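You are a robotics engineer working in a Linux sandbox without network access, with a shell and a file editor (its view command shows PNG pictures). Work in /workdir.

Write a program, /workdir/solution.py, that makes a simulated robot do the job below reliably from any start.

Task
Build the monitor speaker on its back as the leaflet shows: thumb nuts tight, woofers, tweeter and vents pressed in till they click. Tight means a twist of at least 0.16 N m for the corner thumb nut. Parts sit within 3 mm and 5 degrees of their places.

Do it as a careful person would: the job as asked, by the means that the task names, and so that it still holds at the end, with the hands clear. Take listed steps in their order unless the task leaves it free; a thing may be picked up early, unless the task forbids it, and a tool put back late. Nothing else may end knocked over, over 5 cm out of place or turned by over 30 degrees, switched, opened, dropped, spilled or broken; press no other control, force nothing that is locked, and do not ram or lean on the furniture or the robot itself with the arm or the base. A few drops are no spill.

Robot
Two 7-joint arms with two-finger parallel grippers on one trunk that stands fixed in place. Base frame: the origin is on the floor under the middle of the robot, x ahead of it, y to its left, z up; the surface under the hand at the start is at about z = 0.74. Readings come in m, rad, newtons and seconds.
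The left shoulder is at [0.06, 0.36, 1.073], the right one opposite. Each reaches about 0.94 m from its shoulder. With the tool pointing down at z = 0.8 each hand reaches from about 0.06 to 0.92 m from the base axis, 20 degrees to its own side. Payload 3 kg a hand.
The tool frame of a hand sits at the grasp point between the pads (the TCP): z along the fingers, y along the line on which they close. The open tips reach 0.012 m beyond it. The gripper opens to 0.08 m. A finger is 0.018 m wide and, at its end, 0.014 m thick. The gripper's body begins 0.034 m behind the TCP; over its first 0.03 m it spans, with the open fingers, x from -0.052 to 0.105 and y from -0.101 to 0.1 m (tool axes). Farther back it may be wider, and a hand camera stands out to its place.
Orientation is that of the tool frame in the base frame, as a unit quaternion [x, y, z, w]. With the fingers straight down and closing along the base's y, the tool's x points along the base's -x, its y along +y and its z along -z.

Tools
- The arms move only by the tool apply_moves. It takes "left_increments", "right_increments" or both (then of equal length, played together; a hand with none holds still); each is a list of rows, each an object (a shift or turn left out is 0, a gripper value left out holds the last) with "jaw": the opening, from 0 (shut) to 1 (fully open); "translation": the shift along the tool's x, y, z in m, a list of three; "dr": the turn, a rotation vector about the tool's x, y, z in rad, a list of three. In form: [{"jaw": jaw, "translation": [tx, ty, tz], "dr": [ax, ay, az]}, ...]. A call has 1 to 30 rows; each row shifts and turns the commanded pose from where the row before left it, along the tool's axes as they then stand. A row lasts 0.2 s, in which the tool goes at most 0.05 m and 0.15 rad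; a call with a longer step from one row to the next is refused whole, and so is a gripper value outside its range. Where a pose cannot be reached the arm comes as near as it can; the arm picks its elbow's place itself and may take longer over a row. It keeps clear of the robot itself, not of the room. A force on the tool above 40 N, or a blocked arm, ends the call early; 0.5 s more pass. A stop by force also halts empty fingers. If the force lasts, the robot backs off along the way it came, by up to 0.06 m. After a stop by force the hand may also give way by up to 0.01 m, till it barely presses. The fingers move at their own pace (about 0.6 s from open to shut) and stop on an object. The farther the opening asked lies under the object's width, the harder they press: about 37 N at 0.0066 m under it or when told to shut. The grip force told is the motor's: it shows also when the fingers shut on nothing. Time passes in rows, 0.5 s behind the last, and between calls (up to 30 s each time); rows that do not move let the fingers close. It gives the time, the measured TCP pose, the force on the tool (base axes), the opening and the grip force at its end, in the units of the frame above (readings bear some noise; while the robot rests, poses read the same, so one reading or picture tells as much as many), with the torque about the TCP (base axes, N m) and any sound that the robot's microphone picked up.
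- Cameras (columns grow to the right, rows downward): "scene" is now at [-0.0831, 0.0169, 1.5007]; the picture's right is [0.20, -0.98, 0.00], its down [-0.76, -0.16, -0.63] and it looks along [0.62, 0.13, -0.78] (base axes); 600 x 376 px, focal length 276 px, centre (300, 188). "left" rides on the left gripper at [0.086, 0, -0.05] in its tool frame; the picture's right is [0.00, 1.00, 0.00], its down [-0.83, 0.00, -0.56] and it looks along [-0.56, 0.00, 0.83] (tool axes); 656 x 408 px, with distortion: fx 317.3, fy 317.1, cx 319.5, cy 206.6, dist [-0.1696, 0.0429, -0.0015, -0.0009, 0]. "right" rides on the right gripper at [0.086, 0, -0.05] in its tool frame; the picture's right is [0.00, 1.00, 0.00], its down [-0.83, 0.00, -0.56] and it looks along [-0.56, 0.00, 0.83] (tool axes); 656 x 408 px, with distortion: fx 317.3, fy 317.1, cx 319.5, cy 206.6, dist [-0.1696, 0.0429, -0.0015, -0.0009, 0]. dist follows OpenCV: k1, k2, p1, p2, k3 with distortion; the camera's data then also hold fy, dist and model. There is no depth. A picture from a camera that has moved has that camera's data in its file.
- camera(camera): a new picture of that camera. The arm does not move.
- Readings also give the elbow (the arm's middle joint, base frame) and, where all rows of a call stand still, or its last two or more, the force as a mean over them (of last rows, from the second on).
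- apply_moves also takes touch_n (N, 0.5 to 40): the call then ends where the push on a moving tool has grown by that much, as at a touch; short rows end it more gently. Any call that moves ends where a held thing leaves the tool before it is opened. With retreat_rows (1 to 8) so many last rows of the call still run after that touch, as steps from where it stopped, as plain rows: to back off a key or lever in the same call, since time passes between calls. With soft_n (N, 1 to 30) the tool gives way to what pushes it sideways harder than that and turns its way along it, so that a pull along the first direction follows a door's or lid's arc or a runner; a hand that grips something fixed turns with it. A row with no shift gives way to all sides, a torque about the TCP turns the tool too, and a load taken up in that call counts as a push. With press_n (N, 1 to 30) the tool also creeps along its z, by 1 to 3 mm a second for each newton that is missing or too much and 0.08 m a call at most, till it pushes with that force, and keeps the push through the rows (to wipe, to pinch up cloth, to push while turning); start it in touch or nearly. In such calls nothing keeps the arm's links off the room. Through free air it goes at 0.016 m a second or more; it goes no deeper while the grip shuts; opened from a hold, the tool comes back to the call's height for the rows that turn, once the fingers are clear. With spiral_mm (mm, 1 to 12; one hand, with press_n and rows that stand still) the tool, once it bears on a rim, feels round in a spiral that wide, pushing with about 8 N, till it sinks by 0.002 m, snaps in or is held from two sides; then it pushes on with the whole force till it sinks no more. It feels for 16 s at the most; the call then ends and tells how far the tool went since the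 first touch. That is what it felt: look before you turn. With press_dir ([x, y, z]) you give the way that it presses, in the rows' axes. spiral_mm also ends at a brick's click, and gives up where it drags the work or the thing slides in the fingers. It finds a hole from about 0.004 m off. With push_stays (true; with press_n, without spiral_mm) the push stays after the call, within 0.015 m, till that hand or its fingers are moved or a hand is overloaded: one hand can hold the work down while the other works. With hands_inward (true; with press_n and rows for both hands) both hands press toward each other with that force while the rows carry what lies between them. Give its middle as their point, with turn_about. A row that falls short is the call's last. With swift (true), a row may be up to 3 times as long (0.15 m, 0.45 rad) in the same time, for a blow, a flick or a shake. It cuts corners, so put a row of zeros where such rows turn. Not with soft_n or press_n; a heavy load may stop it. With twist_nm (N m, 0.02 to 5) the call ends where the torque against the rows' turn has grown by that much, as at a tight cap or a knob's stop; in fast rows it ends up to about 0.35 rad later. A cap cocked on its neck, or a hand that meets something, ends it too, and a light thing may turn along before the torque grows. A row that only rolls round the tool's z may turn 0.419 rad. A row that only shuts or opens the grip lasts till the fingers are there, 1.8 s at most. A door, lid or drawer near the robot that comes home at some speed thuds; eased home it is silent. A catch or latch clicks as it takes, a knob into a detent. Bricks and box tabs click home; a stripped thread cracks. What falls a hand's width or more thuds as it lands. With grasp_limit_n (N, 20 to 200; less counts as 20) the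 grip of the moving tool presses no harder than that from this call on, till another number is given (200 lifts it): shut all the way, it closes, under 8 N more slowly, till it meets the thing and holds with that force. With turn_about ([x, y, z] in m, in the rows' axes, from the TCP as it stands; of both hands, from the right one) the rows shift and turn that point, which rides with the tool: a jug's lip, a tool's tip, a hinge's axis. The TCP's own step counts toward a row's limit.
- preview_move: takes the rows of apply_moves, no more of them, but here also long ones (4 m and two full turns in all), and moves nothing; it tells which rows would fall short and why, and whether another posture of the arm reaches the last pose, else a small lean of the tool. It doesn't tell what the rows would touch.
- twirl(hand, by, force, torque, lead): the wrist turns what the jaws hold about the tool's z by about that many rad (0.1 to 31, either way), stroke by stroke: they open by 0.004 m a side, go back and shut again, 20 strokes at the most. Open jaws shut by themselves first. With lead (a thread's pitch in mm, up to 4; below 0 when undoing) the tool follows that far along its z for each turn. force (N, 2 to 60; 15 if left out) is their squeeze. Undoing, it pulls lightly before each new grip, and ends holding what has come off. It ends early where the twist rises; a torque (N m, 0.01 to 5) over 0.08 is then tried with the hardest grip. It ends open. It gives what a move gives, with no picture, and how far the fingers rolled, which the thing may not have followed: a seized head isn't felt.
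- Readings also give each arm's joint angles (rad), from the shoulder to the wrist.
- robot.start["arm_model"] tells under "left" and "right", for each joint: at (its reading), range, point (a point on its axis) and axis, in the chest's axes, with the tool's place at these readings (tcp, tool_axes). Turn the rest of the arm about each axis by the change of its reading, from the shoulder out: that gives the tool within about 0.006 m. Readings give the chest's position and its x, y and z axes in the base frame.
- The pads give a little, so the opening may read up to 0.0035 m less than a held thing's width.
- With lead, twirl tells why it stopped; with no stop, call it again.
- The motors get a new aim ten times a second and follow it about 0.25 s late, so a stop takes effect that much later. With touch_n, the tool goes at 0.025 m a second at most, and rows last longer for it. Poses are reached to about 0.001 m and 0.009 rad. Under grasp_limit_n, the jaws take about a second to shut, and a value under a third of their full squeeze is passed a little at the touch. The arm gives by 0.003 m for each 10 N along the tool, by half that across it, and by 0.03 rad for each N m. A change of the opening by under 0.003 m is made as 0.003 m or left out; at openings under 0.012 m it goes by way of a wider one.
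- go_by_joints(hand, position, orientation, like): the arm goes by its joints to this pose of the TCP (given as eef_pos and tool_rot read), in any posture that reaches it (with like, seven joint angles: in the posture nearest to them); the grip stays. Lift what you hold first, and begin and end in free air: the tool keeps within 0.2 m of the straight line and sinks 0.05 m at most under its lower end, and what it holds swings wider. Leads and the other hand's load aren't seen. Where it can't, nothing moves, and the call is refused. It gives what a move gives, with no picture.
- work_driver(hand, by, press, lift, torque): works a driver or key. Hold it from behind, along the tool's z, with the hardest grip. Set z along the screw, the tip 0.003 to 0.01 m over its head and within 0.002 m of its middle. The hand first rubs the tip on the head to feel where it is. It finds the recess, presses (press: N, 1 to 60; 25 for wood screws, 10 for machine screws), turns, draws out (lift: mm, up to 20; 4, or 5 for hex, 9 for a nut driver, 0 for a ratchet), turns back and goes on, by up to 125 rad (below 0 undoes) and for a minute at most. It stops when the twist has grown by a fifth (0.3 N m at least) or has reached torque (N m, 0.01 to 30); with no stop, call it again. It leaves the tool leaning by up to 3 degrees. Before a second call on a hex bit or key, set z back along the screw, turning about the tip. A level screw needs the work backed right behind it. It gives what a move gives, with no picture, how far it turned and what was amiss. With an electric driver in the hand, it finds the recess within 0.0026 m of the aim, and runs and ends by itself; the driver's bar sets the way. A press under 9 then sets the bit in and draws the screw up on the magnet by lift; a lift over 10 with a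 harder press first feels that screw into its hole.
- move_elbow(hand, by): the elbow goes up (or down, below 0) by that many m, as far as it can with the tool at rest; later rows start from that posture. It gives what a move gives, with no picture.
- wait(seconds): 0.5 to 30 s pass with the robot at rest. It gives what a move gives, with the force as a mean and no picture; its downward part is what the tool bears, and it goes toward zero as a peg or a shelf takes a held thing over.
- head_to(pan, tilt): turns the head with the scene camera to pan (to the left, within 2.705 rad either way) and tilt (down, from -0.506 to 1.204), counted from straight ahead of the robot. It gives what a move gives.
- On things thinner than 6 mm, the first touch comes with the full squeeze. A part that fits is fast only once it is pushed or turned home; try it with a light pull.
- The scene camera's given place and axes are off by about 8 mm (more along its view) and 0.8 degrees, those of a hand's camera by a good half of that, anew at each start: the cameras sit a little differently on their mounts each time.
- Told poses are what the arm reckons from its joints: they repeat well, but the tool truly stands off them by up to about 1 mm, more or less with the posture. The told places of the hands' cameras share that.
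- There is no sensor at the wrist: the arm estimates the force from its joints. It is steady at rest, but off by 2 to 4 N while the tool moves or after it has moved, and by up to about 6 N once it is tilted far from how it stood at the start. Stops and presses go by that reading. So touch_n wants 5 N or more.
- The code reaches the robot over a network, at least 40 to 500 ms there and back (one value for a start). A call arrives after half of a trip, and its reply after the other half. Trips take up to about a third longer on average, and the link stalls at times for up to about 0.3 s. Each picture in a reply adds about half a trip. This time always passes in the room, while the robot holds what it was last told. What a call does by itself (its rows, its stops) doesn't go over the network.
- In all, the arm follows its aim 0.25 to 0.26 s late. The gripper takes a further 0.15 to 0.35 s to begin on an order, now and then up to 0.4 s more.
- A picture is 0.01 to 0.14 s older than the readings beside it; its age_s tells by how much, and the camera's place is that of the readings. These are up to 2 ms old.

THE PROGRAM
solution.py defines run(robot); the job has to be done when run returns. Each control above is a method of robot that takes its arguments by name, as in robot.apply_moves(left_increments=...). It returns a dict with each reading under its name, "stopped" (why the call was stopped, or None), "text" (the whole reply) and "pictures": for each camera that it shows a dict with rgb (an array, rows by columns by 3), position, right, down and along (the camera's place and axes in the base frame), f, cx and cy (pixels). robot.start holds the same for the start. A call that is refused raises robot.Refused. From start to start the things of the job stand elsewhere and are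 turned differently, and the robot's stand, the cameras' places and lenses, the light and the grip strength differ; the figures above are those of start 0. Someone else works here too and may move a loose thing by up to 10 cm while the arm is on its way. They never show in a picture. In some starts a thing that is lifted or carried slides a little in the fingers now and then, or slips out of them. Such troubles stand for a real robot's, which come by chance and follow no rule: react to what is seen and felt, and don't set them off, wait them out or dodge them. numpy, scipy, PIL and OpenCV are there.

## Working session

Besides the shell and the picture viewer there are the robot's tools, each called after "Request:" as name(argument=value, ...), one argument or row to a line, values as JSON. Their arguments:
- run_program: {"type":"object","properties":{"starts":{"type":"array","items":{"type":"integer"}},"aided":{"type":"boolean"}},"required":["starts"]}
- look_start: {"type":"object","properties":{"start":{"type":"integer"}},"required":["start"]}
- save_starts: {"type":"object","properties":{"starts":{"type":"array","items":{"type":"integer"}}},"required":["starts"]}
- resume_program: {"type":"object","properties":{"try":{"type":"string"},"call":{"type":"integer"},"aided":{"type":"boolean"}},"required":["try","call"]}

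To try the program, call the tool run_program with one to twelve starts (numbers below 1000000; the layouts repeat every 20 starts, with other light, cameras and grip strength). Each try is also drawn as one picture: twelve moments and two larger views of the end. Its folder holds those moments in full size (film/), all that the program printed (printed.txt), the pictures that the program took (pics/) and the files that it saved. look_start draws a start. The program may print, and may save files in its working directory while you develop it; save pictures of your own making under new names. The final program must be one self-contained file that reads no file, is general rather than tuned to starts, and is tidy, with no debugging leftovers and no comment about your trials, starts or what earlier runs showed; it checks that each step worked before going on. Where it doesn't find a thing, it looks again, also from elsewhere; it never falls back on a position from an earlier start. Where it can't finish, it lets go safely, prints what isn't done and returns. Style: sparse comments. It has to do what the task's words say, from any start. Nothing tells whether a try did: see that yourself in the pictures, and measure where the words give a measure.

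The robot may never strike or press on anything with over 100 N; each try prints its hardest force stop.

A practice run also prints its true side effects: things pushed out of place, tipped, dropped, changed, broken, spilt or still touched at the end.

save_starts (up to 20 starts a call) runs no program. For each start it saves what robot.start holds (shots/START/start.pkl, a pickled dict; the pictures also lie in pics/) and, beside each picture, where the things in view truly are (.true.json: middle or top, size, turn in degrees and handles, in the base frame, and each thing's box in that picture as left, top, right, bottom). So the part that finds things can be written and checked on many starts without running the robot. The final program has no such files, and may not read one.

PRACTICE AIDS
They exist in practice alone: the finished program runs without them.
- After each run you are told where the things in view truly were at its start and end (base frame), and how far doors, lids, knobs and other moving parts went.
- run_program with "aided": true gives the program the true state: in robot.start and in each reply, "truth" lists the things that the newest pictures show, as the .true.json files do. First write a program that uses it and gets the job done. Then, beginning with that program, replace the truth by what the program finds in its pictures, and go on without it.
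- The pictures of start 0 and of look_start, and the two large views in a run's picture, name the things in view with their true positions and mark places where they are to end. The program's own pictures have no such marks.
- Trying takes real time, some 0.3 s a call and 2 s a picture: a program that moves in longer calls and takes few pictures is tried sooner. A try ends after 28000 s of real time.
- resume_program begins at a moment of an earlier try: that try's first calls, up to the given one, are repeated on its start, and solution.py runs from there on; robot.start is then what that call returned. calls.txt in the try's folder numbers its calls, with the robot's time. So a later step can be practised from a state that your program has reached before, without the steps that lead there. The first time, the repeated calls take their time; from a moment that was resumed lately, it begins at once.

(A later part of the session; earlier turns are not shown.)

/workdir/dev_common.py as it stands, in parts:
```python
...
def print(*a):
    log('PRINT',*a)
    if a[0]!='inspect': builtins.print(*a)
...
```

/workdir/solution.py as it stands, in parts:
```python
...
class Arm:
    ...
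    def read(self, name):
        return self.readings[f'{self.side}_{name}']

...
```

Request:
run_program(
  starts=[291,282,281,294],
)

```text
start 291: the program ran to its end; ended at 2148 s after 960 calls; force stops 1, the hardest at 40 N; side effects: none; picture: runs/062_start291/film.png
truly, at the start (base frame, m): speaker frame middle [0.604, 0.088, 0.792], turned -7.0 degrees; crossover board middle [0.384, -0.119, 0.75], turned 150.0 degrees; damping pad middle [0.373, 0.358, 0.755], turned 56.0 degrees; damping pad middle [0.4, 0.261, 0.755], turned 34.0 degrees; long side board middle [0.576, 0.295, 0.783], turned -100.0 degrees; long side board middle [0.62, 0.287, 0.783], turned -100.0 degrees; short side board middle [0.542, 0.36, 0.783], turned -100.0 degrees; short side board middle [0.521, 0.246, 0.783], turned -100.0 degrees; front baffle middle [0.4, 0.087, 0.758], turned -90.0 degrees; corner thumb nut middle [0.42, -0.413, 0.747], turned -5.0 degrees; corner thumb nut middle [0.399, -0.195, 0.747], turned -99.0 degrees; corner thumb nut middle [0.349, -0.214, 0.747], turned 138.0 degrees; corner thumb nut middle [0.584, -0.134, 0.747], turned -96.0 degrees; tweeter middle [0.509, -0.151, 0.752], turned 101.0 degrees; bass vent middle [0.427, -0.254, 0.751], turned -129.0 degrees; bass vent middle [0.351, -0.349, 0.751], turned 66.0 degrees
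truly, at the end (base frame, m): speaker frame middle [0.604, 0.088, 0.792], turned -7.0 degrees; crossover board middle [0.604, 0.088, 0.764], turned 173.0 degrees; damping pad middle [0.665, 0.081, 0.769], turned -7.0 degrees; damping pad middle [0.543, 0.095, 0.769], turned -7.0 degrees; long side board middle [0.611, 0.136, 0.789], turned -7.0 degrees; long side board middle [0.598, 0.039, 0.789], turned -7.0 degrees; short side board middle [0.501, 0.1, 0.789], turned -97.0 degrees; short side board middle [0.707, 0.075, 0.789], turned -97.0 degrees; front baffle middle [0.604, 0.088, 0.828], turned 172.0 degrees; corner thumb nut middle [0.42, -0.413, 0.747], turned -5.0 degrees; corner thumb nut middle [0.701, 0.026, 0.84], turned 158.0 degrees; corner thumb nut middle [0.407, -0.165, 0.751], turned 124.0 degrees; corner thumb nut middle [0.584, -0.134, 0.747], turned -96.0 degrees; tweeter middle [0.509, -0.151, 0.752], turned 101.0 degrees; bass vent middle [0.427, -0.254, 0.751], turned -129.0 degrees; bass vent middle [0.351, -0.349, 0.751], turned 66.0 degrees
thumb nut: the thumb nut slipped out of the fingers
thumb nut: no thumb nut was found within reach
stopped: no thumb nut was found within reach
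not done: a thumb nut is not fitted; a thumb nut is not fitted; a thumb nut is not fitted; a tweeter is not fitted; a bass vent is not fitted; a bass vent is not fitted; a woofer is not fitted; a woofer is not fitted

start 282: the program ran to its end; ended at 1799 s after 758 calls; force stops 0; side effects: none; picture: runs/062_start282/film.png
truly, at the start (base frame, m): speaker frame middle [0.499, 0.034, 0.792], turned -87.0 degrees; crossover board middle [0.315, -0.159, 0.75], turned -129.0 degrees; damping pad middle [0.599, 0.217, 0.755], turned -27.0 degrees; damping pad middle [0.342, 0.288, 0.755], turned 168.0 degrees; long side board middle [0.466, 0.303, 0.783], turned -88.0 degrees; long side board middle [0.511, 0.304, 0.783], turned -88.0 degrees; short side board middle [0.42, 0.36, 0.783], turned -88.0 degrees; short side board middle [0.423, 0.244, 0.783], turned -88.0 degrees; front baffle middle [0.344, 0.029, 0.758], turned -94.0 degrees; corner thumb nut middle [0.631, -0.189, 0.747], turned -1.0 degrees; corner thumb nut middle [0.358, -0.286, 0.747], turned -24.0 degrees; corner thumb nut middle [0.659, -0.239, 0.747], turned 93.0 degrees; corner thumb nut middle [0.54, -0.383, 0.747], turned -94.0 degrees; tweeter middle [0.482, -0.166, 0.752], turned -150.0 degrees; bass vent middle [0.412, -0.149, 0.751], turned 145.0 degrees; bass vent middle [0.481, -0.367, 0.751], turned -114.0 degrees
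truly, at the end (base frame, m): speaker frame middle [0.5, 0.032, 0.792], turned -87.0 degrees; long side board middle [0.451, 0.031, 0.789], turned -88.0 degrees; short side board middle [0.505, -0.071, 0.789], turned -177.0 degrees; front baffle middle [0.501, 0.032, 0.828], turned -87.0 degrees; corner thumb nut middle [0.446, 0.134, 0.84], turned -6.0 degrees; corner thumb nut middle [0.544, 0.138, 0.84], turned -40.0 degrees; corner thumb nut middle [0.455, -0.074, 0.84], turned 70.0 degrees; corner thumb nut middle [0.553, -0.07, 0.84], turned -46.0 degrees; tweeter middle [0.501, 0.032, 0.829], turned -110.0 degrees; bass vent middle [0.465, 0.03, 0.822], turned 176.0 degrees; bass vent middle [0.537, 0.033, 0.822], turned 1.0 degrees; woofer middle [0.498, 0.094, 0.822], turned 170.0 degrees; woofer middle [0.503, -0.03, 0.822], turned 61.0 degrees; white piano key middle [0.373, -0.615, 0.752], turned -88.0 degrees; black piano key middle [0.393, -0.563, 0.752], turned -90.0 degrees; black piano key middle [0.393, -0.511, 0.752], turned -91.0 degrees
bass vent: its seat is out of reach
the speaker is built

start 281: the program ran to its end; ended at 988 s after 476 calls; force stops 0; side effects: none; picture: runs/062_start281/film.png
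truly, at the start (base frame, m): speaker frame middle [0.623, 0.115, 0.792], turned -92.0 degrees; crossover board middle [0.49, -0.041, 0.75], turned -168.0 degrees; damping pad middle [0.409, 0.465, 0.755], turned -172.0 degrees; damping pad middle [0.414, 0.367, 0.755], turned -94.0 degrees; long side board middle [0.568, 0.387, 0.783], turned -66.0 degrees; long side board middle [0.609, 0.406, 0.783], turned -66.0 degrees; short side board middle [0.503, 0.423, 0.783], turned -66.0 degrees; short side board middle [0.55, 0.316, 0.783], turned -66.0 degrees; front baffle middle [0.457, 0.13, 0.758], turned -90.0 degrees; corner thumb nut middle [0.412, -0.183, 0.747], turned -137.0 degrees; corner thumb nut middle [0.45, -0.295, 0.747], turned -77.0 degrees; corner thumb nut middle [0.384, -0.118, 0.747], turned -84.0 degrees; corner thumb nut middle [0.452, -0.114, 0.747], turned 20.0 degrees; tweeter middle [0.736, -0.181, 0.752], turned 55.0 degrees; bass vent middle [0.663, -0.229, 0.751], turned -112.0 degrees; bass vent middle [0.567, -0.237, 0.751], turned -135.0 degrees
truly, at the end (base frame, m): speaker frame middle [0.623, 0.115, 0.792], turned -92.0 degrees; crossover board middle [0.624, 0.115, 0.764], turned 88.0 degrees; damping pad middle [0.409, 0.465, 0.755], turned -172.0 degrees; damping pad middle [0.621, 0.054, 0.769], turned -92.0 degrees; long side board middle [0.568, 0.387, 0.783], turned -66.0 degrees; long side board middle [0.609, 0.406, 0.783], turned -66.0 degrees; short side board middle [0.503, 0.423, 0.783], turned -66.0 degrees; short side board middle [0.55, 0.316, 0.783], turned -66.0 degrees; front baffle middle [0.457, 0.13, 0.758], turned -90.0 degrees; corner thumb nut middle [0.412, -0.183, 0.747], turned -137.0 degrees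; corner thumb nut middle [0.45, -0.295, 0.747], turned -77.0 degrees; corner thumb nut middle [0.384, -0.118, 0.747], turned -84.0 degrees; corner thumb nut middle [0.452, -0.114, 0.747], turned 20.0 degrees; tweeter middle [0.736, -0.181, 0.752], turned 55.0 degrees; bass vent middle [0.663, -0.229, 0.751], turned -112.0 degrees; bass vent middle [0.567, -0.237, 0.751], turned -135.0 degrees
damping pad: no damping pad was found within reach
stopped: no damping pad was found within reach
not done: a damping pad is not fitted; a long side board is not fitted; a long side board is not fitted; a short side board is not fitted; a short side board is not fitted; a front baffle is not fitted; a thumb nut is not fitted; a thumb nut is not fitted; a thumb nut is not fitted; a thumb nut is not fitted; a tweeter is not fitted; a bass vent is not fitted; a bass vent is not fitted; a woofer is not fitted; a woofer is not fitted

start 294: the program ran to its end; ended at 1487 s after 669 calls; force stops 0; side effects: none; picture: runs/062_start294/film.png
truly, at the start (base frame, m): speaker frame middle [0.573, 0.15, 0.792], turned -16.0 degrees; crossover board middle [0.416, -0.309, 0.75], turned 174.0 degrees; damping pad middle [0.39, 0.472, 0.755], turned 65.0 degrees; damping pad middle [0.439, 0.36, 0.755], turned -90.0 degrees; long side board middle [0.575, 0.363, 0.783], turned -94.0 degrees; long side board middle [0.62, 0.361, 0.783], turned -94.0 degrees; short side board middle [0.534, 0.424, 0.783], turned -94.0 degrees; short side board middle [0.526, 0.308, 0.783], turned -94.0 degrees; front baffle middle [0.357, 0.13, 0.758], turned -90.0 degrees; corner thumb nut middle [0.449, 0.007, 0.747], turned 31.0 degrees; corner thumb nut middle [0.37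, -0.021, 0.747], turned -63.0 degrees; corner thumb nut middle [0.477, -0.067, 0.747], turned -48.0 degrees; corner thumb nut middle [0.547, -0.138, 0.747], turned -174.0 degrees; tweeter middle [0.656, -0.102, 0.752], turned 35.0 degrees; bass vent middle [0.302, -0.115, 0.751], turned -117.0 degrees; bass vent middle [0.371, -0.119, 0.751], turned -175.0 degrees
truly, at the end (base frame, m): speaker frame middle [0.575, 0.149, 0.792], turned -19.0 degrees; long side board middle [0.559, 0.104, 0.789], turned -19.0 degrees; short side board middle [0.477, 0.183, 0.789], turned -109.0 degrees; front baffle middle [0.576, 0.149, 0.828], turned 160.0 degrees; corner thumb nut middle [0.658, 0.069, 0.84], turned -45.0 degrees; corner thumb nut middle [0.69, 0.161, 0.84], turned -25.0 degrees; corner thumb nut middle [0.461, 0.137, 0.84], turned -56.0 degrees; corner thumb nut middle [0.493, 0.23, 0.84], turned 168.0 degrees; tweeter middle [0.576, 0.149, 0.829], turned 87.0 degrees; bass vent middle [0.588, 0.183, 0.822], turned -119.0 degrees; bass vent middle [0.564, 0.115, 0.822], turned -116.0 degrees; woofer middle [0.634, 0.128, 0.822], turned 158.0 degrees; woofer middle [0.517, 0.17, 0.822], turned 70.0 degrees; top panel middle [0.32, -0.69, 0.758], turned -90.0 degrees; white piano key middle [0.373, -0.515, 0.752], turned -88.0 degrees; contact board middle [0.402, -0.69, 0.745], turned -90.0 degrees
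the speaker is built
```

```bash
cd /workdir; ls -dt */ | head; ls -l solution.py solution_060.py; python3 -c "import ast;ast.parse(open('solution.py').read());print('ok')"; find . -maxdepth 3 -type d -name '*062*' | head; find . -maxdepth 3 -type d \( -name '*281*' -o -name '*291*' \) | head
```

```text
runs/
v/
src_bak_060/
__pycache__/
src_bak_059/
src_bak_055/
src_bak_050/
src_bak_047/
src_bak_042/
src/
-rw-r--r-- 1 agent agent 115106 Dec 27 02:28 solution.py
-rw-r--r-- 1 agent agent 114970 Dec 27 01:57 solution_060.py
ok
./runs/062_start281
./runs/062_start282
./runs/062_start294
./runs/062_start291
./runs/062_start281
./runs/062_start291
```

```bash
cd /workdir; ls runs/062_start281 runs/062_start291; echo; tail -n 25 runs/062_start281/printed.txt; echo ----; tail -n 25 runs/062_start291/printed.txt; echo; ls runs/062_start281/pics | tail -n 30; grep -n "def .*pad" solution.py
```

```text
runs/062_start281:
calls.txt
film
film.png
pics
printed.txt
solution.py

runs/062_start291:
calls.txt
film
film.png
pics
printed.txt
solution.py

damping pad: no damping pad was found within reach
stopped: no damping pad was found within reach
not done: a damping pad is not fitted; a long side board is not fitted; a long side board is not fitted; a short side board is not fitted; a short side board is not fitted; a front baffle is not fitted; a thumb nut is not fitted; a thumb nut is not fitted; a thumb nut is not fitted; a thumb nut is not fitted; a tweeter is not fitted; a bass vent is not fitted; a bass vent is not fitted; a woofer is not fitted; a woofer is not fitted
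----
thumb nut: the thumb nut slipped out of the fingers
thumb nut: no thumb nut was found within reach
stopped: no thumb nut was found within reach
not done: a thumb nut is not fitted; a thumb nut is not fitted; a thumb nut is not fitted; a tweeter is not fitted; a bass vent is not fitted; a bass vent is not fitted; a woofer is not fitted; a woofer is not fitted

482_left.json
482_left.png
486_left.json
486_left.png
489_left.json
489_left.png
493_right.json
493_right.png
495_right.json
495_right.png
498_right.json
498_right.png
500_right.json
500_right.png
504_left.json
504_left.png
506_left.json
506_left.png
508_left.json
508_left.png
510_left.json
510_left.png
514_right.json
514_right.png
517_right.json
517_right.png
520_right.json
520_right.png
523_right.json
523_right.png
```

View /workdir/runs/062_start281/film.png

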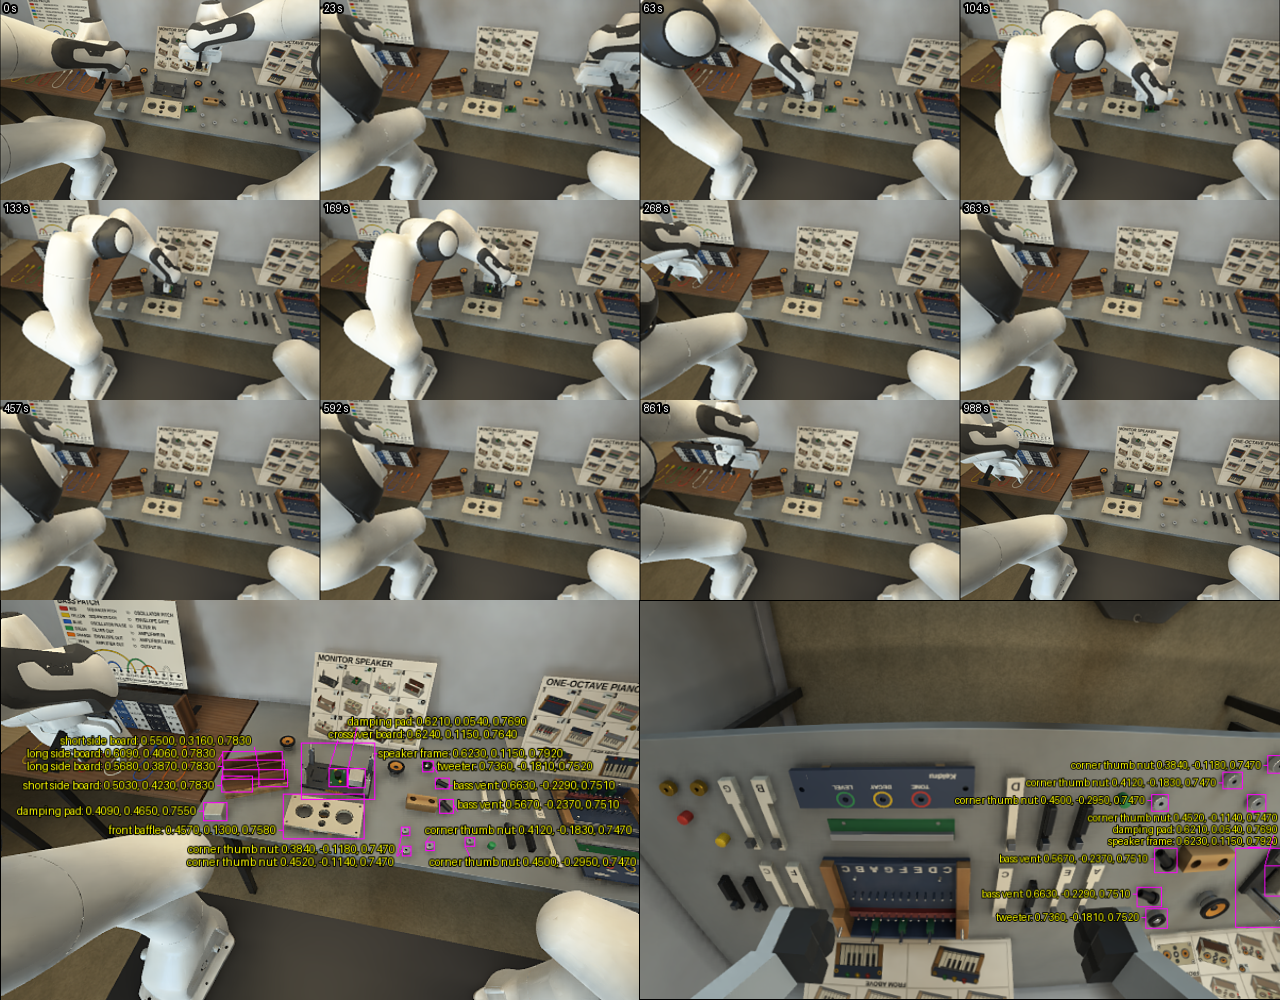

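View /workdir/runs/062_start291/film.png

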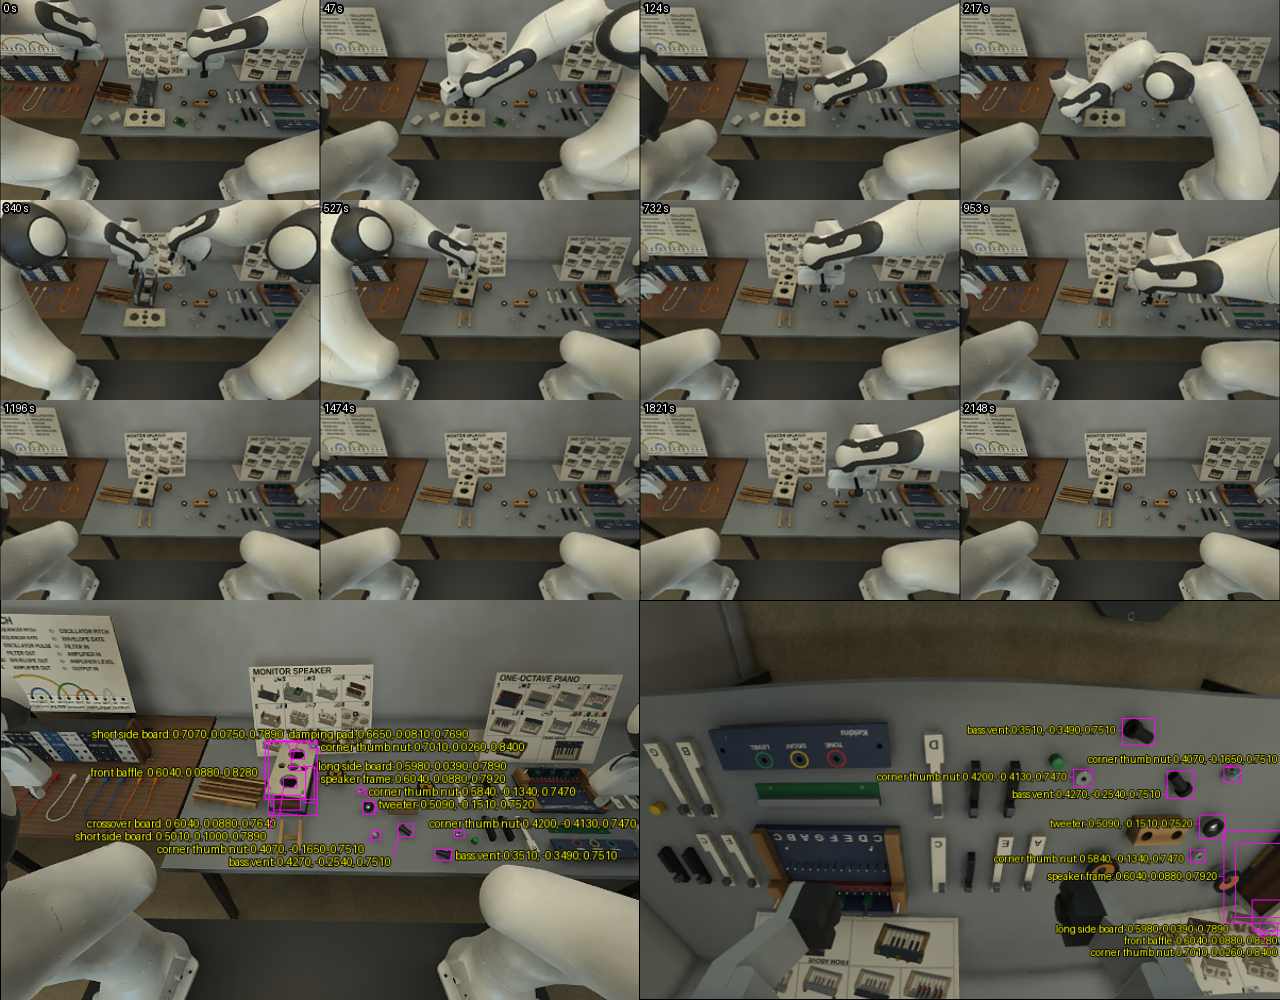

